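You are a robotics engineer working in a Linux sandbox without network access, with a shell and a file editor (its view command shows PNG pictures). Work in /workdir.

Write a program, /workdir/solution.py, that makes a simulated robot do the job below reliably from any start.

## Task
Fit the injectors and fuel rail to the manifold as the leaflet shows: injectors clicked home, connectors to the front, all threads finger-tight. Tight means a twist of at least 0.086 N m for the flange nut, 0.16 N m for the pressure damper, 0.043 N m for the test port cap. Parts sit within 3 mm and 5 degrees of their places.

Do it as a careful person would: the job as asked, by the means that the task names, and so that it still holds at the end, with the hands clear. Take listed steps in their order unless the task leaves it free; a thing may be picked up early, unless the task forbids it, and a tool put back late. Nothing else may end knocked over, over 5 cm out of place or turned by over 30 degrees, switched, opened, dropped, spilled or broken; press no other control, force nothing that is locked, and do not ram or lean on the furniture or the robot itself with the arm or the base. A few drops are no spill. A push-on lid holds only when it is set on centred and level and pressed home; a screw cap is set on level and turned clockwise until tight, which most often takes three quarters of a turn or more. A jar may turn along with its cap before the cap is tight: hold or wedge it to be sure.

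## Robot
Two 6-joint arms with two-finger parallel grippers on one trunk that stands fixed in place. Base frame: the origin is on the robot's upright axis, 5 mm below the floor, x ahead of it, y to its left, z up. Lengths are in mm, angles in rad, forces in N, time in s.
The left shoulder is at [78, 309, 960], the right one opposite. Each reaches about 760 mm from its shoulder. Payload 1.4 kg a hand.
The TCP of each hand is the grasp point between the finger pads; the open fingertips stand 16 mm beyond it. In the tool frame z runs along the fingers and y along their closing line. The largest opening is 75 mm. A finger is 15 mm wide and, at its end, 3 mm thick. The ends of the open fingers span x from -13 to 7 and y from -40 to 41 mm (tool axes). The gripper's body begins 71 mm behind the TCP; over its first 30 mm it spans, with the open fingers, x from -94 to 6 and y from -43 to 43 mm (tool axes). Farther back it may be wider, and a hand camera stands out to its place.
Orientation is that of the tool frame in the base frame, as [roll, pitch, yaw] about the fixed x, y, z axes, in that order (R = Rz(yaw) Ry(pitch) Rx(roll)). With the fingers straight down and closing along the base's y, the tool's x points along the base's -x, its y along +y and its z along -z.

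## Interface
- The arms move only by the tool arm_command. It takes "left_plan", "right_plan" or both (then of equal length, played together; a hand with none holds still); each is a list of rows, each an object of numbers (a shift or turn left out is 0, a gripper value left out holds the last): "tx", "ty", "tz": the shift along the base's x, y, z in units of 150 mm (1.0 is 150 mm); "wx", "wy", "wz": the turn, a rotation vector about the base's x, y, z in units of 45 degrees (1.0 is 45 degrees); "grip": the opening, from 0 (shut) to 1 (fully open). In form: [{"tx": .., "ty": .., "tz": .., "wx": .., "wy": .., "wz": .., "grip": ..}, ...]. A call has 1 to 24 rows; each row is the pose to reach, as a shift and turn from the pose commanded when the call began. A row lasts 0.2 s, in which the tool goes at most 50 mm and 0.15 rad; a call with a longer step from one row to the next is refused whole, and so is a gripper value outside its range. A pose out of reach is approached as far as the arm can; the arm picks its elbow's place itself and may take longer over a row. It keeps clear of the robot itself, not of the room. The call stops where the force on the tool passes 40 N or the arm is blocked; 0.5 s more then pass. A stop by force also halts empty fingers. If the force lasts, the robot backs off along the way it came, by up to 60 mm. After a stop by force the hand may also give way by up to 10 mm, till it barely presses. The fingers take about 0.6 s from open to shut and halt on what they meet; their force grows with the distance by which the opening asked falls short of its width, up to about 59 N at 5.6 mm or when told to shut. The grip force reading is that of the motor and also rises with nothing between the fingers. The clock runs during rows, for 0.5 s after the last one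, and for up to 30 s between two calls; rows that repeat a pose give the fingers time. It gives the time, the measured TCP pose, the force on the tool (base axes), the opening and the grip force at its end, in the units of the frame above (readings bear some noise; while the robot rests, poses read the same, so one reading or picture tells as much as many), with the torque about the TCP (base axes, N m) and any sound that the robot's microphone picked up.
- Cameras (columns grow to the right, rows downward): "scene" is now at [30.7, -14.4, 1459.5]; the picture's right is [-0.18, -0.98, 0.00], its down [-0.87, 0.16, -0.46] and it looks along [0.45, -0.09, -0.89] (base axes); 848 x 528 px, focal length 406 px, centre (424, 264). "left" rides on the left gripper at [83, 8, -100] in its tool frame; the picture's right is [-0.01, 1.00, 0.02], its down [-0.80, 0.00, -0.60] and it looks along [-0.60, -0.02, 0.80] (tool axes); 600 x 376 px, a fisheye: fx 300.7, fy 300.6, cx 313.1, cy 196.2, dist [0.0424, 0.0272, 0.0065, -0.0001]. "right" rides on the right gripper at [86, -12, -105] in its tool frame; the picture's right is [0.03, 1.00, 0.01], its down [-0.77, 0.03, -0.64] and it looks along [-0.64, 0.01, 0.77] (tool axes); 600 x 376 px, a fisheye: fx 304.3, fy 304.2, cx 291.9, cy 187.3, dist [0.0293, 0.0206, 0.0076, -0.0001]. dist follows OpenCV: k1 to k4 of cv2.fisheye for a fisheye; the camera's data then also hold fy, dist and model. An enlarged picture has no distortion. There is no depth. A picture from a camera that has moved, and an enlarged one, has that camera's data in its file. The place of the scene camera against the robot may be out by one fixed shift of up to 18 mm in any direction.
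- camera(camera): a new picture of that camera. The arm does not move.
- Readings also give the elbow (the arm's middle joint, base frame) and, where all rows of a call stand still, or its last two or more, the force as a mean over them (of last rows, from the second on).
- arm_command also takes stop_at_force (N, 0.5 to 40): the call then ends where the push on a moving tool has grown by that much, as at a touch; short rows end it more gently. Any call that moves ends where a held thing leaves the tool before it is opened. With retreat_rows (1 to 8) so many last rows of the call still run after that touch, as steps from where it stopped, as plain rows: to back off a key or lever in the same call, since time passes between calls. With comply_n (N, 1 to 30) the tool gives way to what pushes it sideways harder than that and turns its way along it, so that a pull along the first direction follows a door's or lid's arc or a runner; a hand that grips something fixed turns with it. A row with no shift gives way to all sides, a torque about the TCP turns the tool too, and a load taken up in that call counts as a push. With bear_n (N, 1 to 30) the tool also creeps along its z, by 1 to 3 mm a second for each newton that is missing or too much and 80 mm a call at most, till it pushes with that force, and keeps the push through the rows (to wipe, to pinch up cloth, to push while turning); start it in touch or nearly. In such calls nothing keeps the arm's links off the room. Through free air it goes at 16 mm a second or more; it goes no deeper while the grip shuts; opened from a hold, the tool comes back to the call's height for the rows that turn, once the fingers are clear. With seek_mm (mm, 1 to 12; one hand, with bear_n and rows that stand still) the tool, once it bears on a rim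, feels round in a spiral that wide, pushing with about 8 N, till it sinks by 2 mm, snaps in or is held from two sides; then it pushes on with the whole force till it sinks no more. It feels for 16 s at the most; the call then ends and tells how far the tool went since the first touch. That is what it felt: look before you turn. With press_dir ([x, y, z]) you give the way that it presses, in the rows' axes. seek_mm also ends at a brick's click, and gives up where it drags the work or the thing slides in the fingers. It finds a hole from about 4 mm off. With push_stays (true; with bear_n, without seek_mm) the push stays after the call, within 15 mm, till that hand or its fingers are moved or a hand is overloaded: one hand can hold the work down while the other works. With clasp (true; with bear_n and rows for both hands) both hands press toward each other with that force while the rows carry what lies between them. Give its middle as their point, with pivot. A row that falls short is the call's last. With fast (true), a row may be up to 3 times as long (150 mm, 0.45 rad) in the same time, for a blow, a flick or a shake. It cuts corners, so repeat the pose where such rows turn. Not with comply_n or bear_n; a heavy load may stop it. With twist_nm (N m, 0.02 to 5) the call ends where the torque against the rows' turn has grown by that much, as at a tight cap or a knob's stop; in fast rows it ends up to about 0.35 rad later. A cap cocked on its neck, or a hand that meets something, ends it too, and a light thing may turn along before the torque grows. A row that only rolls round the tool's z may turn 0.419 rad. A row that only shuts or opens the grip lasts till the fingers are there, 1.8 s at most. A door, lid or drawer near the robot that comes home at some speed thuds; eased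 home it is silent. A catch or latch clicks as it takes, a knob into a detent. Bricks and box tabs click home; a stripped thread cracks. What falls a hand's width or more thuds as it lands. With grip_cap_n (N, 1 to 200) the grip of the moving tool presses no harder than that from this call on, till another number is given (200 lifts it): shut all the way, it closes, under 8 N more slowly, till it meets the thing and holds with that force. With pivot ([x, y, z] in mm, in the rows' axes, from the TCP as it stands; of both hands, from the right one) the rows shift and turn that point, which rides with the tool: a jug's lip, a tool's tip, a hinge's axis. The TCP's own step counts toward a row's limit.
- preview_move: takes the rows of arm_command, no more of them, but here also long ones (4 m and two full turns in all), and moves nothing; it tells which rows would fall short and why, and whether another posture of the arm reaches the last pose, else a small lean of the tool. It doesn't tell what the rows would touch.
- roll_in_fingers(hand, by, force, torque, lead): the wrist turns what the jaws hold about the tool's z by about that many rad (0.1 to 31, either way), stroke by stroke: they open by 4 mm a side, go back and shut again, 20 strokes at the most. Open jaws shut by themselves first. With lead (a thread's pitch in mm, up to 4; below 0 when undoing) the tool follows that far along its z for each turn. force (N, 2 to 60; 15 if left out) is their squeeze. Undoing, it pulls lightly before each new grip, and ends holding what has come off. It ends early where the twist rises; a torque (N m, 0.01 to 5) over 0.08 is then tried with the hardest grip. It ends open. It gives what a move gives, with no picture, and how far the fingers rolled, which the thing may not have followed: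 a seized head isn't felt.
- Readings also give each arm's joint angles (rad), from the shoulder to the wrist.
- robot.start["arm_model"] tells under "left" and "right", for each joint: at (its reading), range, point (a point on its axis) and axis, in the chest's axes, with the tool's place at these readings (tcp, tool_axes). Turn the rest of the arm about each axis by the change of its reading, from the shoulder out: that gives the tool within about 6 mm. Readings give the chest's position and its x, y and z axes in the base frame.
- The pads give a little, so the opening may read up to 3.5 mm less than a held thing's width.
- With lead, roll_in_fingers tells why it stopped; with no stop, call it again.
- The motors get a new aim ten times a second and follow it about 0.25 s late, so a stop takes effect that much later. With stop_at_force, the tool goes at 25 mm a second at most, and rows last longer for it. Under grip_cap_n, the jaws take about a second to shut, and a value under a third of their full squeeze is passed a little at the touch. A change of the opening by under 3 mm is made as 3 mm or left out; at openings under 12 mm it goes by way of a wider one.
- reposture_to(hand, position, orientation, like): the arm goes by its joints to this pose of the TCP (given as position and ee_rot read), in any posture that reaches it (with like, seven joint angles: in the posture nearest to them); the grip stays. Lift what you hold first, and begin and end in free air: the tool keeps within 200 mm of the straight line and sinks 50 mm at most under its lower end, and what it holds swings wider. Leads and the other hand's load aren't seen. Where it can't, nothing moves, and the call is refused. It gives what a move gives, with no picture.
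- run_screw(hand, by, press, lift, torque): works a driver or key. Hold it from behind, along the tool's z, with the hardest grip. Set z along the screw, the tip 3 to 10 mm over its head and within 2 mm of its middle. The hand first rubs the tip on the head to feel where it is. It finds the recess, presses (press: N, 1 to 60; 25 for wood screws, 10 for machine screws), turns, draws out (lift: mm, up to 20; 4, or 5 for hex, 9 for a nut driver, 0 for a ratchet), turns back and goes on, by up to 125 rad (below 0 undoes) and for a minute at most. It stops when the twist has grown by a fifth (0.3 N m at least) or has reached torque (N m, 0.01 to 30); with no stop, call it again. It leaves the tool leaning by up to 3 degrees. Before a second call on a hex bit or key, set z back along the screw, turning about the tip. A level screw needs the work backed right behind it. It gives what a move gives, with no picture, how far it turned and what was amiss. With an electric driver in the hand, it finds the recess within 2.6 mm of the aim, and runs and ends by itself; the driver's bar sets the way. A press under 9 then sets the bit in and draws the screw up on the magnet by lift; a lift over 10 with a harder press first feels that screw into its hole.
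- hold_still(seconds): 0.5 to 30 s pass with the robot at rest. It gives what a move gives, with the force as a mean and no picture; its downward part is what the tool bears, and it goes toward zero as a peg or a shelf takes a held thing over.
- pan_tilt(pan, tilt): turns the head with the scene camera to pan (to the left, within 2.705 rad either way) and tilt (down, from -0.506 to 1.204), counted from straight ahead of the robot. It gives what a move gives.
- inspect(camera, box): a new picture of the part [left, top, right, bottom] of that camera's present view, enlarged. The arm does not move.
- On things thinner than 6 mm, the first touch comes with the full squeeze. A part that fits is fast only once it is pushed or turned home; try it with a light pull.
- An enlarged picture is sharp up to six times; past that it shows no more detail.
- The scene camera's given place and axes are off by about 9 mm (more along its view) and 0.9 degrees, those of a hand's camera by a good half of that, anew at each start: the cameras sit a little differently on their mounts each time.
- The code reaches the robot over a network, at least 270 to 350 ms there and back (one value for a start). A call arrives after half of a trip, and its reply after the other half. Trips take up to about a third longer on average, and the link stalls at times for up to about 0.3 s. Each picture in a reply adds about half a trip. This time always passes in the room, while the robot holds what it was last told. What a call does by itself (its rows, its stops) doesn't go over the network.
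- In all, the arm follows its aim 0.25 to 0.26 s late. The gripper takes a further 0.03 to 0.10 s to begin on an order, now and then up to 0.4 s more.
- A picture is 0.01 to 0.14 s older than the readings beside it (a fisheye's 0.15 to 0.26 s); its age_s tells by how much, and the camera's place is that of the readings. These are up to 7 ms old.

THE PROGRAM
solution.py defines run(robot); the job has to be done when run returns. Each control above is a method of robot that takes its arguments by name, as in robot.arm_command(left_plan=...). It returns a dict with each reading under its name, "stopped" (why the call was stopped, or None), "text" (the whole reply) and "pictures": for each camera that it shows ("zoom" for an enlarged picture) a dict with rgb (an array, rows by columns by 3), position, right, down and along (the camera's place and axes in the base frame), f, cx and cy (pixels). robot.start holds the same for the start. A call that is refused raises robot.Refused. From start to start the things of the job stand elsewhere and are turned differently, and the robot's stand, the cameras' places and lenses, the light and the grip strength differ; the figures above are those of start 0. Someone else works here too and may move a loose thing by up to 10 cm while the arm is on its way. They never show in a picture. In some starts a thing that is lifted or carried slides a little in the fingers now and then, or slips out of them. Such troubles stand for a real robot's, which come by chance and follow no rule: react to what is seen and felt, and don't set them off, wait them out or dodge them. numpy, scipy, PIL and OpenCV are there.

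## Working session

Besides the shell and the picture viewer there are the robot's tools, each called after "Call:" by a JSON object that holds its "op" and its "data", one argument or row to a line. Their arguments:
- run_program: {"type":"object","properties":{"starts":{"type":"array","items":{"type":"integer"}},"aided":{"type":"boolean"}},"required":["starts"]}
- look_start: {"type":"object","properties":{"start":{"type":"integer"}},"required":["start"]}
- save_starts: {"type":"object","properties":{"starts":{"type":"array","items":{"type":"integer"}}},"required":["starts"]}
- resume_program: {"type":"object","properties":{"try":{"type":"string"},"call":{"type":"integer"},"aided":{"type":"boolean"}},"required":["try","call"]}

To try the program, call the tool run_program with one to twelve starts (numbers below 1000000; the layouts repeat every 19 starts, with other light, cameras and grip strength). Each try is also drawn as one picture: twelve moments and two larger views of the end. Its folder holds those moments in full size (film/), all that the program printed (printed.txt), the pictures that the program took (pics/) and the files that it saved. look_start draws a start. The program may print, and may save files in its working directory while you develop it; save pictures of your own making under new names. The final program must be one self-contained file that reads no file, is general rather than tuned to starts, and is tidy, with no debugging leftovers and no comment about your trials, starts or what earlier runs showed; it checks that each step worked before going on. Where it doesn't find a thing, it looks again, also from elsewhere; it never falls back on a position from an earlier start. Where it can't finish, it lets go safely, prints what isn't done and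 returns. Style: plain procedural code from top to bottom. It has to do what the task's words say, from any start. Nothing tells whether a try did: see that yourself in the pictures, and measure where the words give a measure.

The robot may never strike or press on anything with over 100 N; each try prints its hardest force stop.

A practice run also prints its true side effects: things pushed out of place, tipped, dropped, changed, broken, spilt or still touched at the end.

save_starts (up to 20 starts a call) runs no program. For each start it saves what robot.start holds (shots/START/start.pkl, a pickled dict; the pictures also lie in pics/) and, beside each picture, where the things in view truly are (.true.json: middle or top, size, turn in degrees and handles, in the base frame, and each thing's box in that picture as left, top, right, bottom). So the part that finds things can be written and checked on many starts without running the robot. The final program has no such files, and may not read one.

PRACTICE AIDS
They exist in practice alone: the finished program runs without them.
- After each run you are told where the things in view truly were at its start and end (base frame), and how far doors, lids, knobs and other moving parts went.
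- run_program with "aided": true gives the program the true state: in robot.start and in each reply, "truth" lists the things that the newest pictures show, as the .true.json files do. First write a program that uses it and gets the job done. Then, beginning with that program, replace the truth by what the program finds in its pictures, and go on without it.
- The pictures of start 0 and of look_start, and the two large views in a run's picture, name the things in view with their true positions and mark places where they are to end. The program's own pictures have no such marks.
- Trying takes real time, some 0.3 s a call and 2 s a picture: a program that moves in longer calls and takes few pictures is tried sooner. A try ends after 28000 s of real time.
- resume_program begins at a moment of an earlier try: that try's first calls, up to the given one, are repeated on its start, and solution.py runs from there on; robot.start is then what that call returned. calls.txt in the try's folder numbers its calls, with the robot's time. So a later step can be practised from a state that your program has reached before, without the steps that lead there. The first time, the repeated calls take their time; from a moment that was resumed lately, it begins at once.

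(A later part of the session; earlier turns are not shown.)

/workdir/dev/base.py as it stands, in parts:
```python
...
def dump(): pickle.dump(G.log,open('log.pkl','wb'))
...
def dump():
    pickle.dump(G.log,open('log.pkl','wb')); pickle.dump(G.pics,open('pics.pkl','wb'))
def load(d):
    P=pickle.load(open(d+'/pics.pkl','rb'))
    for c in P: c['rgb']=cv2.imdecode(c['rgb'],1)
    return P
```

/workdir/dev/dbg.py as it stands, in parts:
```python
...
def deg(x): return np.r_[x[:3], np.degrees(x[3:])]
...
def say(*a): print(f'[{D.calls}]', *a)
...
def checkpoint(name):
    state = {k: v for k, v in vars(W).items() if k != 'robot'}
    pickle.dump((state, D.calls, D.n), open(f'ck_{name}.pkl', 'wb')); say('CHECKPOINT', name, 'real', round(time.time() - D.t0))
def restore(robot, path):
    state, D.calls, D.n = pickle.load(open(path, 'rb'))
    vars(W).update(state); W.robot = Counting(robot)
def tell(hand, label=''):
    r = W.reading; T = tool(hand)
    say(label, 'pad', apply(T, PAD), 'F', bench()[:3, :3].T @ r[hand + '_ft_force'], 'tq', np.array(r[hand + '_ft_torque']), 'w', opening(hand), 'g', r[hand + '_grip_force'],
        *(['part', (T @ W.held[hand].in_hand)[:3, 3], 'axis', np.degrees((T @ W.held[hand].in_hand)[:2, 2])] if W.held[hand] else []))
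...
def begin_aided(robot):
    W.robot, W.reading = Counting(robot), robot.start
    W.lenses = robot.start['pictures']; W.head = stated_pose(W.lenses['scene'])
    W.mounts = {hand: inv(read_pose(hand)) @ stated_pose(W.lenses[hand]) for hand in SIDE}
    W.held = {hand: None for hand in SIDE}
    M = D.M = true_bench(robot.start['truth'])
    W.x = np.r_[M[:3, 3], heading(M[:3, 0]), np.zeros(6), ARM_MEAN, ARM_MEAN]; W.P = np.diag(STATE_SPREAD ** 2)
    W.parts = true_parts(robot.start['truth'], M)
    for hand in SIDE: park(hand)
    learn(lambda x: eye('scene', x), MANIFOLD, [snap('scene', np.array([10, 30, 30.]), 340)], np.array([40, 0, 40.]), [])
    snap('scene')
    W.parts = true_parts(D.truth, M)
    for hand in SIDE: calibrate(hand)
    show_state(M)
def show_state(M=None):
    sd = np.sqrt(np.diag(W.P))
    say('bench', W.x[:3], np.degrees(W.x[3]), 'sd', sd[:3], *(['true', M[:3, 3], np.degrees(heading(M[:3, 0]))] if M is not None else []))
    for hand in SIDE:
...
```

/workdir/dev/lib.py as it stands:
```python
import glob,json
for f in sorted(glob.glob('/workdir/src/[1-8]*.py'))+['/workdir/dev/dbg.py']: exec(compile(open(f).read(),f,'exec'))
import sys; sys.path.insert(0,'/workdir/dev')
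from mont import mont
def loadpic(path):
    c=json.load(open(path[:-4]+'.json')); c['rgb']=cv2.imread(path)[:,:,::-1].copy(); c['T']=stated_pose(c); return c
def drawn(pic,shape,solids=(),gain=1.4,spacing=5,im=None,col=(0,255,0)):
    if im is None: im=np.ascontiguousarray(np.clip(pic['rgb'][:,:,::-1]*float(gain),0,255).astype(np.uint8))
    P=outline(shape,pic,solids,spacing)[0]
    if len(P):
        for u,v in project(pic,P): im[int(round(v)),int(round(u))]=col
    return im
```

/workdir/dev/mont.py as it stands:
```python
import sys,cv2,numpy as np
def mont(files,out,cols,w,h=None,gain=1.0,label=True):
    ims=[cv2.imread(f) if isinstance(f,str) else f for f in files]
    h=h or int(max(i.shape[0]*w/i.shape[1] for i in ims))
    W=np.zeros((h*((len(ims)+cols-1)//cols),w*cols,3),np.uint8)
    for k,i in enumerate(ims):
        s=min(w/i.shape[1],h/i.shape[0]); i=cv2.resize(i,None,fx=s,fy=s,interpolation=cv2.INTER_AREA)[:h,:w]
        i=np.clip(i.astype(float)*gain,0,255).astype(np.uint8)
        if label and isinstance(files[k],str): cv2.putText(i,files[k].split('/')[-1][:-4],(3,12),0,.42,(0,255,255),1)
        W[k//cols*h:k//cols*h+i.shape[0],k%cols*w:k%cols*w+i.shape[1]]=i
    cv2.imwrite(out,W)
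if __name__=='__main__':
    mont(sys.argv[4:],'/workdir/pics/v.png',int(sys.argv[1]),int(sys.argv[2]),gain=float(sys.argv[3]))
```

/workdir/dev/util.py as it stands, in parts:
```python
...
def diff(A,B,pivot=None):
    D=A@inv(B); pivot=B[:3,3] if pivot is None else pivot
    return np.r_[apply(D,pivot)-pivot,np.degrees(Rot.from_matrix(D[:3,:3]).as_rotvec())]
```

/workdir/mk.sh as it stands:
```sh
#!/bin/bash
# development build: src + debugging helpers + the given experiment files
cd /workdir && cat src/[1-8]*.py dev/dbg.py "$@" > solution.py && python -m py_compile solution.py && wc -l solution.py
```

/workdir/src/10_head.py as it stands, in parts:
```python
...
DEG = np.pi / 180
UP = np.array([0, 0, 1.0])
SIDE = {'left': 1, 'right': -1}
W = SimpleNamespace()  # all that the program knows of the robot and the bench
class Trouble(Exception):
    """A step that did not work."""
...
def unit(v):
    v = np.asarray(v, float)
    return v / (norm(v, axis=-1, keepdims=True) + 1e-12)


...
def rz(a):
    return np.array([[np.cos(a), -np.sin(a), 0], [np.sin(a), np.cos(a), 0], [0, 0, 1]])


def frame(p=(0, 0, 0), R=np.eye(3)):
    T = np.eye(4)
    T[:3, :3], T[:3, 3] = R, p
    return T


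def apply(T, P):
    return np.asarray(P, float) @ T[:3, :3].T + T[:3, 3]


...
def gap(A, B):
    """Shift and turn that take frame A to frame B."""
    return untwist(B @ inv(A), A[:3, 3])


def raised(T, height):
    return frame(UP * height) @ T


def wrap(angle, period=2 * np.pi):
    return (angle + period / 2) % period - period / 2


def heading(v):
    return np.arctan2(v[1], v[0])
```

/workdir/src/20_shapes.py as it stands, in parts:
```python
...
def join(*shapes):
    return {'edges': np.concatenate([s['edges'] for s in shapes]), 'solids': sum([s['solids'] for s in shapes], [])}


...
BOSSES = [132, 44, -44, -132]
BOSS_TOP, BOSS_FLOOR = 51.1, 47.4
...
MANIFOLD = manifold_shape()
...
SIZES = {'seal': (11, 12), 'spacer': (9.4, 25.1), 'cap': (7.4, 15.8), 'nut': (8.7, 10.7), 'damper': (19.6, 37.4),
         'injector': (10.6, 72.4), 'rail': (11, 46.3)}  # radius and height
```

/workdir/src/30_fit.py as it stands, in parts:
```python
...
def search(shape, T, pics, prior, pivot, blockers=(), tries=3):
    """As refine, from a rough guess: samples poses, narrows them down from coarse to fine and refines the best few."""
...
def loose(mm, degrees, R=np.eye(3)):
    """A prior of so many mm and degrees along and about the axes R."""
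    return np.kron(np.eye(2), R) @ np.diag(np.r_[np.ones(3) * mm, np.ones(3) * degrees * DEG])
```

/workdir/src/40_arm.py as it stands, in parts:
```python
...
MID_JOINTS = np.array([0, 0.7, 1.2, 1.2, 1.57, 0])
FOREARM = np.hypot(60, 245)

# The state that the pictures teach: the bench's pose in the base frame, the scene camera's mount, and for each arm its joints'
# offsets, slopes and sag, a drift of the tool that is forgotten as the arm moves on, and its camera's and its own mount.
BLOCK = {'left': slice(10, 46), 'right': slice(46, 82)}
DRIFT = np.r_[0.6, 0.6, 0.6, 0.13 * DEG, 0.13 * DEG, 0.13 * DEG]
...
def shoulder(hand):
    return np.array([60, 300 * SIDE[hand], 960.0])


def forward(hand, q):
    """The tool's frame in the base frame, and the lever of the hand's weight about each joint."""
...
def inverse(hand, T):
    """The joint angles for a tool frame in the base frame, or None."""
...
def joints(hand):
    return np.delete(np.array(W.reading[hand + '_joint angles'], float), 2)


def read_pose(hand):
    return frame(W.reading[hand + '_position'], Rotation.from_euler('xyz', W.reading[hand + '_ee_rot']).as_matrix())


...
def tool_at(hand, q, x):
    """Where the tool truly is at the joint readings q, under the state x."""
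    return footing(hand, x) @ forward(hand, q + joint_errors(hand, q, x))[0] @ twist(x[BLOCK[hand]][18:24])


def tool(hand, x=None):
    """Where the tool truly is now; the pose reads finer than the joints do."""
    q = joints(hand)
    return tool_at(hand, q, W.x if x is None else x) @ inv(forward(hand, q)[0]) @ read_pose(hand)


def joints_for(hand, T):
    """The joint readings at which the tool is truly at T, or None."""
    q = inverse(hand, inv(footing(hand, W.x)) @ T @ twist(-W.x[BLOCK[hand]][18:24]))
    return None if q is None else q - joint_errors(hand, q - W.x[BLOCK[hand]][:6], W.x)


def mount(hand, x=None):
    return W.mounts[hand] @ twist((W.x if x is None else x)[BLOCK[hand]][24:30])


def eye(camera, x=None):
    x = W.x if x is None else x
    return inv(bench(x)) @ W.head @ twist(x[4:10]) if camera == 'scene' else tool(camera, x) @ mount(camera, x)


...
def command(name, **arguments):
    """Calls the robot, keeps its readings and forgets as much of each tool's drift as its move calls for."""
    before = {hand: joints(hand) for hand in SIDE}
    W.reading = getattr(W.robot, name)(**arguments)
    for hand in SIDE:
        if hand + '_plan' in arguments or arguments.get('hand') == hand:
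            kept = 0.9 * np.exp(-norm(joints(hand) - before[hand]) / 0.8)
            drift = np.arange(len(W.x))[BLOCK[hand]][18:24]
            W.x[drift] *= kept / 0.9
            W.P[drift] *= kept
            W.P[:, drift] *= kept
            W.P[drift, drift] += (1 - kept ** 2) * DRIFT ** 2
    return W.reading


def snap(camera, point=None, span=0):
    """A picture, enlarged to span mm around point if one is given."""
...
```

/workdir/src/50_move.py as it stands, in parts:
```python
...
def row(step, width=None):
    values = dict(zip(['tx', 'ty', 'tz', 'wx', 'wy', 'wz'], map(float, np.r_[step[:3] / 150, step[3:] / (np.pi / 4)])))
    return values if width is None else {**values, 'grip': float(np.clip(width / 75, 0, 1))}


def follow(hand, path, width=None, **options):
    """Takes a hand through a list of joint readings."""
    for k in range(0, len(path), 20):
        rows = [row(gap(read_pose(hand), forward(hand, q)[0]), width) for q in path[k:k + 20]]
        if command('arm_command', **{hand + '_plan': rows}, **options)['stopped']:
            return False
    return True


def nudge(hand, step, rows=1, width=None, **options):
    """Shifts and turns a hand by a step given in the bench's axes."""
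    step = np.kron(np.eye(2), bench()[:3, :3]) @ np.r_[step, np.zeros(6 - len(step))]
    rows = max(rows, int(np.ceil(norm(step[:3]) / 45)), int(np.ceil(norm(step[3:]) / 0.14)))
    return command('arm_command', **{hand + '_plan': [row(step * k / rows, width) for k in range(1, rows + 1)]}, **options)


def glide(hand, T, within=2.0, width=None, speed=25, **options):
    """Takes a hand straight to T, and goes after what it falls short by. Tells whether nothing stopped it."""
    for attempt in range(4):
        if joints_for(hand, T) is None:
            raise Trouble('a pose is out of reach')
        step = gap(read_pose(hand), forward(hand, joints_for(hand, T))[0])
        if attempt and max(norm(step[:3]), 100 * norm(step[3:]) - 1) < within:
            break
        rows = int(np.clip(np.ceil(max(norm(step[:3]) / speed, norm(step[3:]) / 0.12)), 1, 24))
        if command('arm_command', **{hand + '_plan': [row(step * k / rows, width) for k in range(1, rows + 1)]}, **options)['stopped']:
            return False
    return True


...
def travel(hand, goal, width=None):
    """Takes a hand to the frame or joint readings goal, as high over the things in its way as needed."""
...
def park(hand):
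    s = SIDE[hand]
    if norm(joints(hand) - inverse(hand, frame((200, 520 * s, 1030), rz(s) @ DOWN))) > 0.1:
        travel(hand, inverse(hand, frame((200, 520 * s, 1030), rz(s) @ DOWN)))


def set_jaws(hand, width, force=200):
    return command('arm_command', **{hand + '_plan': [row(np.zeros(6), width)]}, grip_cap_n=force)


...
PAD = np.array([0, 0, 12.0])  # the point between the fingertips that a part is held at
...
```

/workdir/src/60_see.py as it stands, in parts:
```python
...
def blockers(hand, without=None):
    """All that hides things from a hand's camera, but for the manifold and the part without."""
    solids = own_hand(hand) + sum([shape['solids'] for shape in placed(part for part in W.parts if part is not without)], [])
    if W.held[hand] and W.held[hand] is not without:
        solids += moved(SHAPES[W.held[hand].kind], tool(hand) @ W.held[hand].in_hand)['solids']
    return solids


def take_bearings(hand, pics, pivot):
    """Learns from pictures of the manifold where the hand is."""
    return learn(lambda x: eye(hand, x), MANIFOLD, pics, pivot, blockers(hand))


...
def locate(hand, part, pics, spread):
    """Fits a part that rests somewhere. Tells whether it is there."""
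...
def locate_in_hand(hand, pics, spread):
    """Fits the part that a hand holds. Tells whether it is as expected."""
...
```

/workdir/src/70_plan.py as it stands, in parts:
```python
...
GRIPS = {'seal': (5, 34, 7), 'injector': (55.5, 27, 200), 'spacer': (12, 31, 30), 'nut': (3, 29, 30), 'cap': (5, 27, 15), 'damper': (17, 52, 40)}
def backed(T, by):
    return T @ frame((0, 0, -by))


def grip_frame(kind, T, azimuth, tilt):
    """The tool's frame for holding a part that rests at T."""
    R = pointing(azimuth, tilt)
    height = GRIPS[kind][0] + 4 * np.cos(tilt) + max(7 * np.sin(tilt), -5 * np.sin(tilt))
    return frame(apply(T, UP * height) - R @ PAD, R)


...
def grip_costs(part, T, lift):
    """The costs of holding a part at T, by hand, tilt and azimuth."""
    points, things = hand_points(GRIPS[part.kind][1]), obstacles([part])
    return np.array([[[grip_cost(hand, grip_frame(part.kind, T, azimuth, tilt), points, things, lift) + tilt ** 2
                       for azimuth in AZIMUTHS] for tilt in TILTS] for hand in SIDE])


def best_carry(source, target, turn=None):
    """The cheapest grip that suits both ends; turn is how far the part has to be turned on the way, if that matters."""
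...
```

```bash
cd /workdir && grep -v "held seal\|locate seal" runs/013_start4/printed.txt | cut -c1-190 | head -90; python dev/mont.py 4 320 1.0 runs/013_start4/o0{06,12,18,24,29,30,32,33}*
```

```text
[40] namespace(cost=np.float64(0.25920963463045943), hand='right', tilt=np.float64(0.0), start=np.float64(1.5707963267948966), end=np.float64(2.356194490192345))
[40] ===== spiral (0, 0)
[46] grasp err [-0.65  0.35  0.61 -0.12  0.01 -0.  ]
[48] shut pad [  40.04 -307.08    7.48] F [0.2 0.1 1.4] tq [ 0.02  0.02 -0.01] w 20.1 g 7.8
[49] up pad [  39.88 -307.52   34.33] F [ 0.1 -0.1 -1.9] tq [ 0.01 -0.04  0.  ] w 20.1 g 6.8 part [  39.87 -307.7    26.43] axis [ 0.12 -0.51]
[52] hover err [  1.1    1.39 -16.92   0.54  -0.63  -0.  ]
  [57] learn q=0.42 n=1230 |x|=4.0 [-1.58  0.52 -0.17 -0.21  0.1   0.23] sd [0.07 0.05 0.12] 
[57] hover err [-1.3  -0.15  0.01  0.01  0.03  0.  ]
[62] hover err [-0.97 -0.28 -1.46 -0.16  0.28 -0.  ]
[62] hover pad [  0.66 -43.49  63.73] F [-2.46 -2.24 -0.3 ] tq [ 0.02 -0.01 -0.05] w 20.1 g 7.7 part [  0.97 -43.72  55.86] axis [-0.28 -0.16]
[63] touch pad [  0.97 -44.06  58.08] F [-0.33  1.89  4.3 ] tq [-0.03  0.09 -0.02] w 20.1 g 7.2 part [  1.28 -44.31  50.21] axis [-0.28 -0.  ]
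[64] spiral pad [  1.73 -45.19  56.43] F [-0.51  0.69  5.2 ] tq [-0.1   0.02  0.03] w 20.1 g 7.4 part [  2.08 -45.47  48.56] axis [-0.65  0.2 ]
[65] unload pad [  1.44 -44.83  56.54] F [-1.59 -0.43  3.2 ] tq [-0.04 -0.01  0.  ] w 20.1 g 7.2 part [  1.8  -45.11  48.67] axis [-0.65  0.2 ]
[66] open pad [  0.13 -44.55  54.76] F [-2.19 -0.74  0.1 ] tq [ 0.    0.01 -0.02] w 34.2 g 0.0
  [69] learn q=0.50 n=2805 |x|=4.0 [ 1.36 -0.91  0.41  0.26 -0.13 -0.14] sd [0.04 0.03 0.09] 
[69] CHECK seal True [  0.74 -44.09  49.54] tilt [ 0.32 -0.15] yaw 154.5
[69] ===== spiral (0, 1.2)
[75] grasp err [-0.59  0.47  0.53  0.22 -0.15 -0.35]
[77] shut pad [  1.14 -45.4   57.01] F [-1.26 -2.12  0.5 ] tq [-0.02  0.   -0.02] w 19.6 g 11.2
[78] up pad [  0.54 -44.05  85.68] F [ 2.45  2.84 -1.1 ] tq [0.03 0.03 0.03] w 19.6 g 11.1 part [ -0.26 -43.36  77.91] axis [0.66 0.04]
  [81] learn q=0.49 n=3071 |x|=3.5 [-1.47  1.24 -0.62 -0.05  0.06  0.2 ] sd [0.05 0.04 0.09] 
[81] hover err [ -1.32   0.99 -16.62   0.1    0.13   0.  ]
[86] hover err [ 0.46  0.12 -0.44 -0.02  0.08  0.  ]
  [88] learn q=0.45 n=1224 |x|=4.7 [-0.24 -1.06 -0.64 -0.16 -0.04  0.02] sd [0.07 0.05 0.13] 
[88] hover err [-0.4  -0.97 -0.99 -0.04  0.14 -0.  ]
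[88] hover pad [  1.12 -42.54  63.02] F [-3.24 -3.86 -0.1 ] tq [0.02 0.   0.03] w 19.6 g 10.9 part [  0.4  -41.83  55.39] axis [-0.14 -0.04]
[89] touch pad [  1.97 -42.95  59.49] F [0.88 1.22 5.7 ] tq [ 0.03  0.01 -0.01] w 19.6 g 11.3 part [  1.26 -42.25  51.86] axis [-0.22  0.04]
[90] spiral pad [  2.92 -43.5   59.04] F [-2.86 -2.25  4.3 ] tq [0.03 0.03 0.  ] w 19.6 g 11.0 part [  2.25 -42.83  51.4 ] axis [-0.43  0.24]
[91] unload pad [  2.82 -43.61  59.25] F [-2.64 -3.75  0.7 ] tq [ 0.01 -0.04  0.01] w 19.6 g 11.5 part [  2.14 -42.94  51.61] axis [-0.43  0.24]
[92] open pad [  2.51 -43.52  58.29] F [-1.67 -1.73 -0.1 ] tq [ 0.01 -0.04  0.01] w 33.6 g 0.2
[95] CHECK seal True [  0.52 -41.55  50.86] tilt [-0.9  -8.66] yaw 154.1
[95] ===== spiral (1.2, 0)
[102] grasp err [ 0.67  0.4   0.04  0.04 -0.08  0.04]
[104] shut pad [  0.24 -43.23  61.3 ] F [-0.48 -0.91  0.2 ] tq [-0.05  0.    0.  ] w 20.3 g 7.6
[105] up pad [ -0.16 -43.24  89.5 ] F [-0.11  0.4  -0.9 ] tq [-0.03 -0.01 -0.05] w 20.3 g 7.7 part [ -1.1  -42.28  79.76] axis [ 3.75 -3.89]
[108] hover err [  0.51  -1.2  -14.25  -4.99  -1.7    0.  ]
  [113] learn q=0.46 n=1040 |x|=4.7 [-2.12  0.34 -0.12 -0.23  0.01  0.16] sd [0.1  0.06 0.22] 
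[113] hover err [-2.43  0.3  -0.37 -2.13  1.91 -0.  ]
  [118] learn q=0.48 n=1161 |x|=3.7 [ 1.58 -0.03  0.57  0.25 -0.06 -0.05] sd [0.1  0.06 0.21] 
[118] hover err [ 2.17  0.87  1.68 -0.64  0.43  0.  ]
[118] hover pad [ -0.6  -45.25  62.44] F [ 2.15  2.74 -0.7 ] tq [-0.02  0.03  0.02] w 20.3 g 8.0 part [ -0.97 -44.87  52.72] axis [-0.43 -0.64]
[119] touch pad [ -0.25 -45.72  60.31] F [1.36 2.22 4.7 ] tq [-0.01  0.04  0.01] w 20.3 g 7.3 part [ -0.56 -45.35  50.6 ] axis [-0.83 -0.57]
[120] spiral pad [  0.13 -45.36  59.22] F [1.16 2.62 5.5 ] tq [-0.03  0.08  0.01] w 19.6 g 12.1 part [ -0.14 -45.02  49.5 ] axis [-1.08 -0.41]
[121] unload pad [  0.12 -45.68  59.43] F [-0.99 -0.42  2.4 ] tq [-0.06  0.01 -0.05] w 19.6 g 12.0 part [ -0.16 -45.34  49.71] axis [-1.04 -0.37]
[122] open pad [ -0.51 -45.26  57.99] F [-0.69 -0.61  1.4 ] tq [-0.02  0.   -0.01] w 33.6 g 0.1
[125] CHECK seal True [ -0.76 -44.41  50.87] tilt [ 4.58 -0.87] yaw 153.9
[125] ===== seek (1.2, 0)
[130] grasp err [-0.54  0.52  0.18  0.1   0.12  0.27]
[132] shut pad [ -0.07 -45.71  59.28] F [0.59 0.31 0.2 ] tq [-0.02  0.01 -0.01] w 19.0 g 17.1
[133] up pad [  0.53 -44.05  87.62] F [ 0.81 -0.59 -1.  ] tq [-0.01  0.02  0.03] w 18.8 g 19.3 part [ -0.53 -43.09  78.96] axis [ 3.21 -2.48]
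[136] hover err [ -0.09  -0.26 -14.67  -2.19  -3.14   0.  ]
  [138] learn q=0.45 n=1155 |x|=4.2 [-1.1   1.23 -0.18 -0.    0.07  0.07] sd [0.07 0.04 0.12] 
[138] hover err [-0.81  1.08 -0.41  0.45 -0.85 -0.  ]
[142] hover err [ 0.26 -0.21 -0.11  0.52 -0.22  0.  ]
[142] hover pad [  1.72 -44.47  62.97] F [1.76 2.33 0.1 ] tq [-0.01  0.01 -0.01] w 18.8 g 20.2 part [  0.94 -43.79  54.51] axis [0.22 0.52]
[143]   text: the right tool went since the first touch: [-0.7, -0.5, -3.9]
[143] seek pad [  2.24 -45.21  54.95] F [1.55 2.83 8.5 ] tq [-0.16  0.16 -0.2 ] w 18.6 g 19.2 part [  1.62 -44.9   46.46] axis [-0.84  3.03]
[144] unload pad [  1.36 -44.37  55.67] F [-0.38 -0.91  4.1 ] tq [-0.13 -0.03  0.01] w 18.6 g 19.2 part [  0.72 -44.    47.18] axis [-0.67  2.63]
[145] open pad [  2.16 -40.46  55.15] F [1.5  0.03 3.1 ] tq [-0.02  0.07  0.01] w 33.6 g 0.4
  [149] learn q=0.49 n=2879 |x|=4.5 [ 1.77 -1.57  0.77  0.01 -0.1  -0.14] sd [0.04 0.03 0.09] 
[149] CHECK seal True [  0.82 -44.16  48.19] tilt [ 0.26 -0.46] yaw 153.6
[149] ===== seek (-1, -1)
[155] grasp err [-0.38 -0.75 -0.22  0.08  0.16 -0.03]
[157] shut pad [  1.07 -44.73  57.43] F [ 3.63  3.86 -0.1 ] tq [-0.07  0.01 -0.05] w 18.6 g 17.8
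[158] up pad [  0.06 -42.92  85.3 ] F [ 0.42 -1.09 -0.8 ] tq [0.02 0.03 0.02] w 18.4 g 20.2 part [ -1.   -41.87  76.24] axis [ 0.64 -0.56]
  [161] learn q=0.47 n=3115 |x|=3.8 [-0.92  1.82  0.93  0.11  0.    0.04] sd [0.05 0.04 0.08] 
[161] hover err [ -1.09   1.24 -12.51  -0.2   -0.95  -0.  ]
[166] hover err [-0.68 -1.65 -2.2   0.02 -0.21  0.  ]
[171] hover err [ 0.15  0.5  -0.19  0.17  0.16 -0.  ]
[171] hover pad [ -0.22 -46.02  63.78] F [ 0.89  0.52 -0.1 ] tq [-0.02 -0.01  0.02] w 18.4 g 20.0 part [ -1.15 -45.5   54.59] axis [-0.16  0.17]
[172]   text: the right tool went since the first touch: [0.0, -0.2, -2.2]
[172] seek pad [ -0.14 -47.2   55.34] F [-2.88 -1.45  7.9 ] tq [-0.06  0.07  0.01] w 18.4 g 19.8 part [ -0.84 -46.53  46.14] axis [-1.6  -0.75]
[173] unload pad [ -0.03 -47.21  56.31] F [-1.89 -0.83  2.9 ] tq [ 0.   -0.04 -0.04] w 18.4 g 20.2 part [ -0.78 -46.53  47.12] axis [-1.28 -0.88]
[174] open pad [ -3.42 -50.67  54.33] F [-0.79 -0.61 -1.8 ] tq [-0.04  0.01 -0.01] w 33.6 g 0.9
[177] CHECK seal True [  0.62 -44.44  48.33] tilt [-1.05 -2.07] yaw 153.6
[177] ===== spiral (-1.2, 0)
[182] grasp err [-0.17  0.54  0.38 -0.01 -0.08  0.15]
[184] shut pad [  0.25 -45.84  56.25] F [-2.17 -1.64  0.5 ] tq [-0.02  0.01  0.02] w 20.1 g 7.7
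[185] up pad [ -0.06 -43.8   84.93] F [ 0.09  0.7  -0.6 ] tq [ 0.02 -0.01  0.02] w 20.1 g 8.0 part [ -0.59 -43.28  76.82] axis [ 0.74 -0.65]
  [188] learn q=0.45 n=3079 |x|=3.9 [-1.3   1.36 -0.91 -0.01  0.11  0.18] sd [0.05 0.04 0.09] 
Traceback (most recent call last):
  File "solution.py", line 977, in run
    hover(hand, frame((*off, 0)) @ goal, a, tilt, 7)
    ~~~~~^^^^^^^^^^^^^^^^^^^^^^^^^^^^^^^^^^^^^^^^^^^
  File "solution.py", line 946, in hover
    assert locate_in_hand(hand, pics[-1:], in_hand_spread(hand, part.kind, 1, [.7, 2, spin(part.kind) / 4]))
```

View /workdir/pics/v.png

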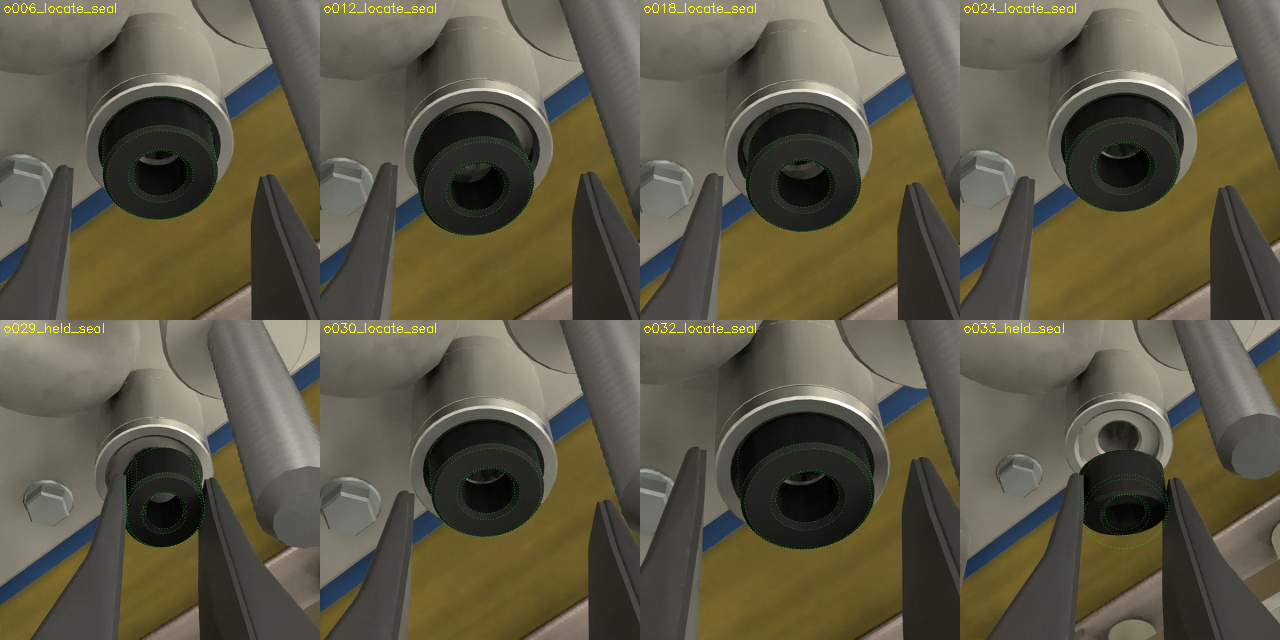

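```bash
cd /workdir && cat > dev/x3.py <<'E'
def run(robot):
    restore(robot, '/workdir/runs/010_start4/ck_cal.pkl')
    rnd = np.random.default_rng(0); data = []
    for hand, y, a, tilt in [('right', -44, 135, 0), ('left', 44, -90, 20)]:
        T0 = raised(grip_frame('seal', frame((0, y, BOSS_FLOOR)), a * DEG, tilt * DEG), 45)
        travel(hand, T0, 30)
        off = np.zeros(6)
        for k in range(45):
            new = rnd.normal(size=6) * np.r_[3, 3, 3, np.ones(3) * 0.5 * DEG] * (1 if k % 3 else 2)
            if k % 2: new = off + (new - off) * 0.3
            nudge(hand, new - off, 1); step = new - off; off = new
            pic = snap(hand)
            fit = search(MANIFOLD, np.eye(4), [pic], loose(2, .4), T0[:3, 3], blockers(hand))
            q = inverse(hand, read_pose(hand))
            data.append(dict(hand=hand, q=q, qr=joints(hand), read=read_pose(hand), step=step, tool=tool(hand), true=inv(fit.T) @ tool(hand), quality=fit.quality, F=W.reading[hand + '_ft_force'], M=W.reading[hand + '_ft_torque']))
        park(hand)
    pickle.dump(data, open('play.pkl', 'wb'))
E
./mk.sh dev/x3.py
```

```text
935 solution.py
```

Call:
{"op": "resume_program", "data": {
  "try": "010_start4",
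  "call": 40
}}

```text
start 4: the program crashed; ended at 165 s after 94 calls; force stops 0; side effects: none; picture: runs/014_start4/film.png
truly, at the start (base frame, mm): injector seal middle [435.0, -188.0, 749.0], turned -23.0 degrees; injector seal middle [370.0, -321.0, 749.0], turned 144.0 degrees; injector seal middle [607.0, 305.0, 749.0], turned -89.0 degrees; injector seal middle [453.0, -264.0, 749.0], turned 109.0 degrees; fuel rail middle [331.0, 50.0, 771.0], turned -91.0 degrees; rail spacer middle [620.0, -113.0, 755.0], turned -72.0 degrees; orange injector middle [367.0, 297.0, 785.0], turned -161.0 degrees; orange injector middle [415.0, 297.0, 785.0], turned -173.0 degrees; orange injector middle [458.0, 296.0, 785.0], turned -155.0 degrees; orange injector middle [506.0, 296.0, 785.0], turned -169.0 degrees; flange nut middle [568.0, 496.0, 748.0], turned 116.0 degrees; flange nut middle [360.0, 474.0, 748.0], turned -111.0 degrees; pressure damper middle [566.0, -135.0, 761.0], turned -78.0 degrees; test port cap middle [389.0, 456.0, 751.0], turned -155.0 degrees
truly, at the end (base frame, mm): injector seal middle [435.0, -188.0, 749.0], turned -23.0 degrees; injector seal middle [370.0, -321.0, 749.0], turned 144.0 degrees; injector seal middle [607.0, 305.0, 749.0], turned -89.0 degrees; injector seal middle [453.0, -264.0, 749.0], turned 109.0 degrees; fuel rail middle [331.0, 50.0, 771.0], turned -91.0 degrees; rail spacer middle [620.0, -113.0, 755.0], turned -72.0 degrees; orange injector middle [367.0, 297.0, 785.0], turned -161.0 degrees; orange injector middle [415.0, 297.0, 785.0], turned -173.0 degrees; orange injector middle [458.0, 296.0, 785.0], turned -155.0 degrees; orange injector middle [506.0, 296.0, 785.0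], turned -169.0 degrees; flange nut middle [568.0, 496.0, 748.0], turned 116.0 degrees; flange nut middle [360.0, 474.0, 748.0], turned -111.0 degrees; pressure damper middle [566.0, -135.0, 761.0], turned -78.0 degrees; test port cap middle [389.0, 456.0, 751.0], turned -155.0 degrees
Traceback (most recent call last):
  File "solution.py", line 934, in run
    park(hand)
    ~~~~^^^^^^
  File "solution.py", line 695, in park
    travel(hand, inverse(hand, frame((200, 520 * s, 1030), rz(s) @ DOWN)))
    ~~~~~~^^^^^^^^^^^^^^^^^^^^^^^^^^^^^^^^^^^^^^^^^^^^^^^^^^^^^^^^^^^^^^^^
  File "solution.py", line 686, in travel
    if not follow(hand, path, width):
           ~~~~~~^^^^^^^^^^^^^^^^^^^
  File "solution.py", line 615, in follow
    if command('arm_command', **{hand + '_plan': rows}, **options)['stopped']:
       ~~~~~~~^^^^^^^^^^^^^^^^^^^^^^^^^^^^^^^^^^^^^^^^^^^^^^^^^^^^
  File "solution.py", line 494, in command
    W.reading = getattr(W.robot, name)(**arguments)
                ~~~~~~~~~~~~~~~~~~~~~~^^^^^^^^^^^^^
  File "solution.py", line 863, in call
    r = getattr(self.robot, name)(**k)
Refused: row 1 steps farther than a row can; nothing moved
```

```bash
cd /workdir && python - <<'E'
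import re
p='/workdir/src/50_move.py'; s=open(p).read()
s=s.replace('''    for k in range(0, len(path), 20):
        rows = [row(gap(read_pose(hand), forward(hand, q)[0]), width) for q in path[k:k + 20]]
''','''    poses = [read_pose(hand)] + [forward(hand, q)[0] for q in path]
    for k in range(0, len(path), 20):
        rows = [row(gap(poses[k], T), width) for T in poses[k + 1:k + 21]]
''')
open(p,'w').write(s)
E
./mk.sh dev/x3.py
```

```text
936 solution.py
```

Call:
{"op": "resume_program", "data": {
  "try": "010_start4",
  "call": 40
}}

```text
start 4: the program ran to its end; ended at 253 s after 188 calls; force stops 0; side effects: none; picture: runs/015_start4/film.png
truly, at the start (base frame, mm): injector seal middle [435.0, -188.0, 749.0], turned -23.0 degrees; injector seal middle [370.0, -321.0, 749.0], turned 144.0 degrees; injector seal middle [607.0, 305.0, 749.0], turned -89.0 degrees; injector seal middle [453.0, -264.0, 749.0], turned 109.0 degrees; fuel rail middle [331.0, 50.0, 771.0], turned -91.0 degrees; rail spacer middle [620.0, -113.0, 755.0], turned -72.0 degrees; orange injector middle [367.0, 297.0, 785.0], turned -161.0 degrees; orange injector middle [415.0, 297.0, 785.0], turned -173.0 degrees; orange injector middle [458.0, 296.0, 785.0], turned -155.0 degrees; orange injector middle [506.0, 296.0, 785.0], turned -169.0 degrees; flange nut middle [568.0, 496.0, 748.0], turned 116.0 degrees; flange nut middle [360.0, 474.0, 748.0], turned -111.0 degrees; pressure damper middle [566.0, -135.0, 761.0], turned -78.0 degrees; test port cap middle [389.0, 456.0, 751.0], turned -155.0 degrees
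truly, at the end (base frame, mm): injector seal middle [435.0, -188.0, 749.0], turned -23.0 degrees; injector seal middle [370.0, -321.0, 749.0], turned 144.0 degrees; injector seal middle [607.0, 305.0, 749.0], turned -89.0 degrees; injector seal middle [453.0, -264.0, 749.0], turned 109.0 degrees; fuel rail middle [331.0, 50.0, 771.0], turned -91.0 degrees; rail spacer middle [620.0, -113.0, 755.0], turned -72.0 degrees; orange injector middle [367.0, 297.0, 785.0], turned -161.0 degrees; orange injector middle [415.0, 297.0, 785.0], turned -173.0 degrees; orange injector middle [458.0, 296.0, 785.0], turned -155.0 degrees; orange injector middle [506.0, 296.0, 785.0], turned -169.0 degrees; flange nut middle [568.0, 496.0, 748.0], turned 116.0 degrees; flange nut middle [360.0, 474.0, 748.0], turned -111.0 degrees; pressure damper middle [566.0, -135.0, 761.0], turned -78.0 degrees; test port cap middle [389.0, 456.0, 751.0], turned -155.0 degrees
```

```bash
cd /workdir && cat > dev/t.py <<'E'
exec(open('/workdir/dev/lib.py').read())
import matplotlib; matplotlib.use('Agg'); import matplotlib.pyplot as plt
restore(SimpleNamespace(start=None),'/workdir/runs/010_start4/ck_cal.pkl')
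data=pickle.load(open('runs/015_start4/play.pkl','rb'))
fig,ax=plt.subplots(4,6,figsize=(18,11))
for i,hand in enumerate(['right','left']):
    d=[x for x in data if x['hand']==hand]
    Q=np.degrees([x['q'] for x in d]); E=np.degrees([joints_for(hand,x['true'])-joints_for(hand,x['tool']) for x in d])
    G=np.array([deg(gap(x['tool'],x['true'])) for x in d]); print(hand,'sd',G.std(0),'joint err sd',E.std(0), 'q',np.mean([x['quality'] for x in d]))
    F=np.array([x['F'] for x in d]); print(np.corrcoef(G[:,:3].T,F.T)[:3,3:])
    S=np.array([x['step'] for x in d]); Mv=np.array([gap(a['true'],b['true']) for a,b in zip(d,d[1:])]); Mr=np.array([gap(a['tool'],b['tool']) for a,b in zip(d,d[1:])])
    print('true move - step',(Mv-S[1:]).std(0)[:3],'read move - step',(Mr-S[1:]).std(0)[:3])
    for j in range(6):
        ax[2*i,j].plot(Q[:,j]-Q[:,j].mean(),E[:,j],'.-',lw=.4); ax[2*i,j].set_title(f'{hand} j{j+1}')
        ax[2*i+1,j].plot(np.diff(Q[:,j]),E[1:,j],'.')
plt.tight_layout(); plt.savefig('pics/v.png',dpi=75)
E
python dev/t.py
```

```text
Traceback (most recent call last):
  File "/workdir/dev/t.py", line 2, in <module>
    import matplotlib; matplotlib.use('Agg'); import matplotlib.pyplot as plt
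    ^^^^^^^^^^^^^^^^^
ModuleNotFoundError: No module named 'matplotlib'
```

```bash
cd /workdir && cat > dev/t.py <<'E'
exec(open('/workdir/dev/lib.py').read())
restore(SimpleNamespace(start=None),'/workdir/runs/010_start4/ck_cal.pkl')
data=pickle.load(open('runs/015_start4/play.pkl','rb'))
def play(q,w):
    u=[0.0]
    for d in np.diff(q): u.append(np.clip(u[-1]+2*d/w,-1,1))
    return np.array(u)
for i,hand in enumerate(['right','left']):
    d=[x for x in data if x['hand']==hand]
    Q=np.degrees([x['q'] for x in d]); E=np.degrees([joints_for(hand,x['true'])-joints_for(hand,x['tool']) for x in d])
    G=np.array([deg(gap(x['tool'],x['true'])) for x in d]); print(hand,'sd',G.std(0),'joint err sd',E.std(0), 'q',np.mean([x['quality'] for x in d]))
    F=np.array([x['F'] for x in d]); print(np.corrcoef(G[:,:3].T,F.T)[:3,3:])
    S=np.array([x['step'] for x in d]); Mv=np.array([gap(a['true'],b['true']) for a,b in zip(d,d[1:])]); Mr=np.array([gap(a['tool'],b['tool']) for a,b in zip(d,d[1:])])
    print('true move - step',(Mv-S[1:]).std(0)[:3],'read move - step',(Mr-S[1:]).std(0)[:3])
    for j in range(6):
        out=[]
        for w in (.05,.1,.2,.3,.5,1,2):
            u=play(Q[:,j],w)[3:]; A=np.c_[u,u*0+1]; c=np.linalg.lstsq(A,E[3:,j],rcond=None)[0]
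            out.append(f'{w}:{c[0]:+.3f}/{(E[3:,j]-A@c).std():.3f}')
        print(j+1,f'{E[3:,j].std():.3f}',' '.join(out))
E
python dev/t.py
```

```text
right sd [0.64 0.8  0.5  0.07 0.07 0.11] joint err sd [0.12 0.06 0.1  0.08 0.05 0.04] q 0.5820939041463838
[[-0.05 -0.12 -0.22]
 [-0.36 -0.27  0.08]
 [-0.89 -0.86 -0.23]]
true move - step [1.28 1.76 1.65] read move - step [0.72 0.98 1.19]
1 0.123 0.05:-0.100/0.074 0.1:-0.107/0.066 0.2:-0.122/0.049 0.3:-0.136/0.040 0.5:-0.148/0.057 1:-0.132/0.093 2:-0.085/0.117
2 0.060 0.05:-0.040/0.046 0.1:-0.042/0.046 0.2:-0.041/0.047 0.3:-0.039/0.048 0.5:-0.037/0.050 1:-0.033/0.053 2:-0.027/0.056
3 0.101 0.05:+0.023/0.098 0.1:+0.024/0.098 0.2:+0.024/0.098 0.3:+0.024/0.099 0.5:+0.020/0.099 1:+0.015/0.100 2:+0.009/0.101
4 0.078 0.05:-0.001/0.078 0.1:-0.003/0.078 0.2:-0.006/0.078 0.3:-0.008/0.078 0.5:-0.011/0.077 1:-0.013/0.077 2:-0.008/0.078
5 0.055 0.05:-0.035/0.045 0.1:-0.036/0.044 0.2:-0.044/0.041 0.3:-0.044/0.041 0.5:-0.039/0.045 1:-0.032/0.050 2:-0.056/0.048
6 0.042 0.05:-0.022/0.036 0.1:-0.022/0.036 0.2:-0.023/0.036 0.3:-0.023/0.037 0.5:-0.017/0.039 1:-0.008/0.041 2:-0.008/0.041
left sd [0.51 0.75 0.35 0.06 0.06 0.11] joint err sd [0.13 0.06 0.11 0.1  0.06 0.06] q 0.600420058190472
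[[-0.42  0.61  0.2 ]
 [-0.01  0.25  0.01]
 [-0.71  0.7   0.24]]
true move - step [1.28 1.22 1.1 ] read move - step [0.8  0.59 0.83]
1 0.126 0.05:-0.115/0.058 0.1:-0.118/0.052 0.2:-0.126/0.041 0.3:-0.141/0.039 0.5:-0.138/0.075 1:-0.098/0.110 2:-0.046/0.125
2 0.064 0.05:-0.020/0.061 0.1:-0.020/0.061 0.2:-0.020/0.061 0.3:-0.019/0.062 0.5:-0.018/0.062 1:-0.014/0.063 2:-0.021/0.062
3 0.109 0.05:+0.015/0.108 0.1:+0.019/0.107 0.2:+0.025/0.106 0.3:+0.029/0.105 0.5:+0.031/0.105 1:+0.031/0.105 2:+0.027/0.106
4 0.097 0.05:+0.008/0.097 0.1:+0.008/0.097 0.2:+0.013/0.096 0.3:+0.019/0.096 0.5:+0.024/0.095 1:+0.026/0.095 2:+0.020/0.096
5 0.065 0.05:-0.020/0.062 0.1:-0.020/0.062 0.2:-0.021/0.062 0.3:-0.021/0.062 0.5:-0.016/0.064 1:-0.000/0.065 2:+0.014/0.064
6 0.055 0.05:-0.024/0.049 0.1:-0.025/0.050 0.2:-0.027/0.049 0.3:-0.027/0.050 0.5:-0.026/0.050 1:-0.017/0.053 2:-0.012/0.054
```

```bash
cd /workdir && python - <<'E'
p='/workdir/src/40_arm.py'; s=open(p).read()
s=s.replace('''FOREARM = np.hypot(60, 245)
''','''FOREARM = np.hypot(60, 245)
PLAY = 0.14 * DEG  # how far the arm trails the motor of its first joint, either way
''')
s=s.replace('''    q = joints(hand)
    return tool_at(hand, q, W.x if x is None else x) @ inv(forward(hand, q)[0]) @ read_pose(hand)
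''','''    q = joints(hand)
    return tool_at(hand, q + np.eye(6)[0] * W.slack[hand], W.x if x is None else x) @ inv(forward(hand, q)[0]) @ read_pose(hand)
''')
s=s.replace('''    return np.delete(np.array(W.reading[hand + '_joint angles'], float), 2)
''','''    """The joint readings, the first of them as finely as the pose tells it."""
    q = np.delete(np.array(W.reading[hand + '_joint angles'], float), 2)
    wrist = apply(read_pose(hand), (-44, 0, -166.7)) - shoulder(hand)
    return np.r_[q[0] + wrap(-SIDE[hand] * heading(wrist) - q[0], np.pi), q[1:]]
''')
s=s.replace('''    for hand in SIDE:
        if hand + '_plan' in arguments or arguments.get('hand') == hand:
            kept = 0.9 * np.exp(-norm(joints(hand) - before[hand]) / 0.8)
            drift = np.arange(len(W.x))[BLOCK[hand]][18:24]
            W.x[drift] *= kept / 0.9
''','''    for hand in SIDE:
        W.slack[hand] = np.clip(W.slack[hand] - joints(hand)[0] + before[hand][0], -PLAY, PLAY)
        if hand + '_plan' in arguments or arguments.get('hand') == hand:
            far = np.exp(-norm(joints(hand) - before[hand]) / 0.8)
            load = norm(W.reading[hand + '_ft_force'] - force[hand])
            kept = 0.75 * far
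            drift = np.arange(len(W.x))[BLOCK[hand]][18:24]
            W.x[drift] *= far
''')
s=s.replace('''            W.P[drift, drift] += (1 - kept ** 2) * DRIFT ** 2
''','''            W.P[drift, drift] += (1 - kept ** 2 + (load / 6) ** 2) * DRIFT ** 2
''')
s=s.replace('''    before = {hand: joints(hand) for hand in SIDE}
''','''    before = {hand: joints(hand) for hand in SIDE}
    force = {hand: np.array(W.reading[hand + '_ft_force']) for hand in SIDE}
''')
open(p,'w').write(s)

p='/workdir/src/50_move.py'; s=open(p).read()
s=s.replace('''        if joints_for(hand, T) is None:
            raise Trouble('a pose is out of reach')
        step = gap(read_pose(hand), forward(hand, joints_for(hand, T))[0])
        if attempt and max(norm(step[:3]), 100 * norm(step[3:]) - 1) < within:
            break
''','''        q, short = joints_for(hand, T), gap(tool(hand), T)
        if q is None:
            raise Trouble('a pose is out of reach')
        if attempt and max(norm(short[:3]), 100 * norm(short[3:]) - 1) < within:
            break
        swing = q[0] - W.slack[hand] - joints(hand)[0]
        q[0] += np.sign(swing) * PLAY if abs(swing) > PLAY / 3 else -W.slack[hand]
        step = gap(read_pose(hand), forward(hand, q)[0])
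''')
open(p,'w').write(s)
p='/workdir/dev/dbg.py'; s=open(p).read()
s=s.replace("    vars(W).update(state); W.robot","    W.slack = {'left': 0, 'right': 0}; vars(W).update(state); W.robot")
s=s.replace("    W.held = {hand: None for hand in SIDE}\n","    W.held = {hand: None for hand in SIDE}; W.slack = {'left': 0, 'right': 0}\n")
open(p,'w').write(s)
E
cat > dev/sk.py <<'E'


def spin(kind): return {'injector': 12, 'nut': 20, 'damper': 20}.get(kind, 0.01)
def middle_of(part, T=None): return apply(part.T if T is None else T, (0, 0, SIZES[part.kind][1] / 2))
def pick(hand, part, a, tilt, lift=30, lean=0.4):
    low, width, force = GRIPS[part.kind]
    travel(hand, backed(grip_frame(part.kind, part.T, a, tilt), 40), width)
    mid = middle_of(part)
    pics = [snap(hand), snap(hand, mid, 50 + SIZES[part.kind][1])]
    take_bearings(hand, pics[:1], mid)
    yaw = heading(part.T[:3, 0])
    assert locate(hand, part, pics[1:], loose([5, 5, 2], [lean, lean, spin(part.kind)]))
    if part.kind in ('injector', 'nut'): a += heading(part.T[:3, 0]) - yaw
    T = grip_frame(part.kind, part.T, a, tilt)
    glide(hand, backed(T, 10), 4); glide(hand, T, 1); say('grasp err', deg(gap(tool(hand), T)))
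    assert locate(hand, part, [snap(hand, mid, 40 + SIZES[part.kind][1])], loose(2, [1, 1, spin(part.kind) / 4]))
    set_jaws(hand, 0, force); tell(hand, 'shut')
    part.in_hand = inv(tool(hand)) @ part.T
    R = Rotation.from_rotvec([np.arcsin(-part.in_hand[1, 2]) * np.sign(-part.in_hand[2, 2]), 0, 0]).as_matrix()
    part.in_hand = frame(PAD - R @ PAD, R) @ part.in_hand
    part.in_hand[1, 3] = 0; part.T = None; W.held[hand] = part
    nudge(hand, UP * lift, 3); tell(hand, 'up')
def in_hand_spread(hand, kind, mm, degrees):
    ray = unit(PAD - mount(hand)[:3, 3]); S = loose([mm, .4, mm], degrees)
    if kind == 'seal': S[:3, :3] = (np.eye(3) - 0.9 * np.outer(ray, ray)) @ S[:3, :3]
    return S
def hover(hand, goal, a, tilt, height, keyed=False):
    part = W.held[hand]
    travel(hand, raised(goal @ inv(part.in_hand) if keyed else grip_frame(part.kind, goal, a, tilt), height + 10))
    for k in range(4):
        pics = [snap(hand)] + ([snap(hand, middle_of(part, tool(hand) @ part.in_hand), 45 + SIZES[part.kind][1])] if k < 2 else [])
        take_bearings(hand, pics[:1], goal[:3, 3])
        if k < 2: assert locate_in_hand(hand, pics[-1:], in_hand_spread(hand, part.kind, 1, [.7, 2, spin(part.kind) / 4]))
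        now = tool(hand) @ part.in_hand
        want = raised(goal, height) if keyed else frame(goal[:3, 3] + UP * height, Rotation.from_rotvec(np.cross(now[:3, 2], UP)).as_matrix() @ now[:3, :3])
        e = gap(now, want); say('hover err', deg(e))
        if k == 3 or k and norm(e[:2]) < 0.8 and norm(e[3:]) < 1 * DEG: break
        glide(hand, want @ inv(part.in_hand), 0.7)
    tell(hand, 'hover')
def bear(hand, force, rows=6, **k):
    return command('arm_command', **{hand + '_plan': [row(np.zeros(6))] * rows}, bear_n=force, press_dir=[0, 0, -1], **k)
def let_go(hand, goal):
    part = W.held[hand]
    part.T = tool(hand) @ part.in_hand; part.T[:3, 3] = goal[:3, 3]; W.held[hand] = None
    set_jaws(hand, GRIPS[part.kind][1]); tell(hand, 'open')
    return part
def check(hand, part, lean=5):
    mid = middle_of(part)
    pics = [snap(hand), snap(hand, mid, 50 + SIZES[part.kind][1])]; take_bearings(hand, pics, mid); ok = locate(hand, part, pics[1:], loose([1.5, 1.5, 3], [lean, lean, spin(part.kind) / 2]))
    say('CHECK', part.kind, ok, part.T[:3, 3], 'tilt', np.degrees(part.T[:2, 2]), 'yaw', round(np.degrees(heading(part.T[:3, 0])), 1)); return ok
def kind(k): return [p for p in W.parts if p.kind == k and not p.home]
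def choose(k, goal, lift, keyed=False):
    opts = []
    for part in kind(k):
        turn = wrap(heading(goal[:3, 0]) - heading(part.T[:3, 0])) if keyed else None
        c = best_carry(grip_costs(part, part.T, 30), grip_costs(part, goal, lift), turn)
        if keyed: c.start = c.end - turn
        opts.append((c.cost, part, c))
    _, part, c = min(opts, key=lambda o: o[0]); say('plan', k, part.T[:3, 3], '->', goal[:3, 3], c.hand, 'cost', round(c.cost, 2), np.degrees([c.tilt, c.start, c.end]))
    for h in SIDE:
        if h != c.hand: park(h)
    return part, c
E
cat > dev/x2.py <<'E'
def run(robot):
    restore(robot, '/workdir/runs/010_start4/ck_cal.pkl')
    GRIPS['seal'] = (5, 34, 20)
    for y in BOSSES:
        goal = frame((0, y, BOSS_FLOOR))
        part, c = choose('seal', goal, 20); hand = c.hand
        pick(hand, part, c.start, c.tilt)
        hover(hand, goal, c.end, c.tilt, 8)
        bear(hand, 8, seek_mm=3); tell(hand, 'seek')
        bear(hand, 1); tell(hand, 'unload')
        let_go(hand, goal)
        glide(hand, raised(grip_frame('seal', goal, c.end, c.tilt), 16), 5); assert check(hand, part)
        part.home = True
    checkpoint('seals')
    goal = frame((0, 132, 40.9), rz(np.pi))
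    part, c = choose('injector', goal, 35, True); hand = c.hand
    pick(hand, part, c.start, c.tilt, 35, 1.5)
    hover(hand, goal, c.end, c.tilt, 23, True)
    checkpoint('hover')
    for f in (6, 12, 20, 28):
        bear(hand, f, **(dict(seek_mm=3) if f == 6 else {})); tell(hand, f'bear {f}')
        pic = snap(hand); take_bearings(hand, [pic], goal[:3, 3]); tell(hand)
    bear(hand, 1); tell(hand, 'unload')
    let_go(hand, goal)
    glide(hand, raised(grip_frame('injector', goal, c.end, c.tilt), 22), 5); assert check(hand, part, 2)
E
./mk.sh dev/sk.py dev/x2.py
```

```text
1017 solution.py
```

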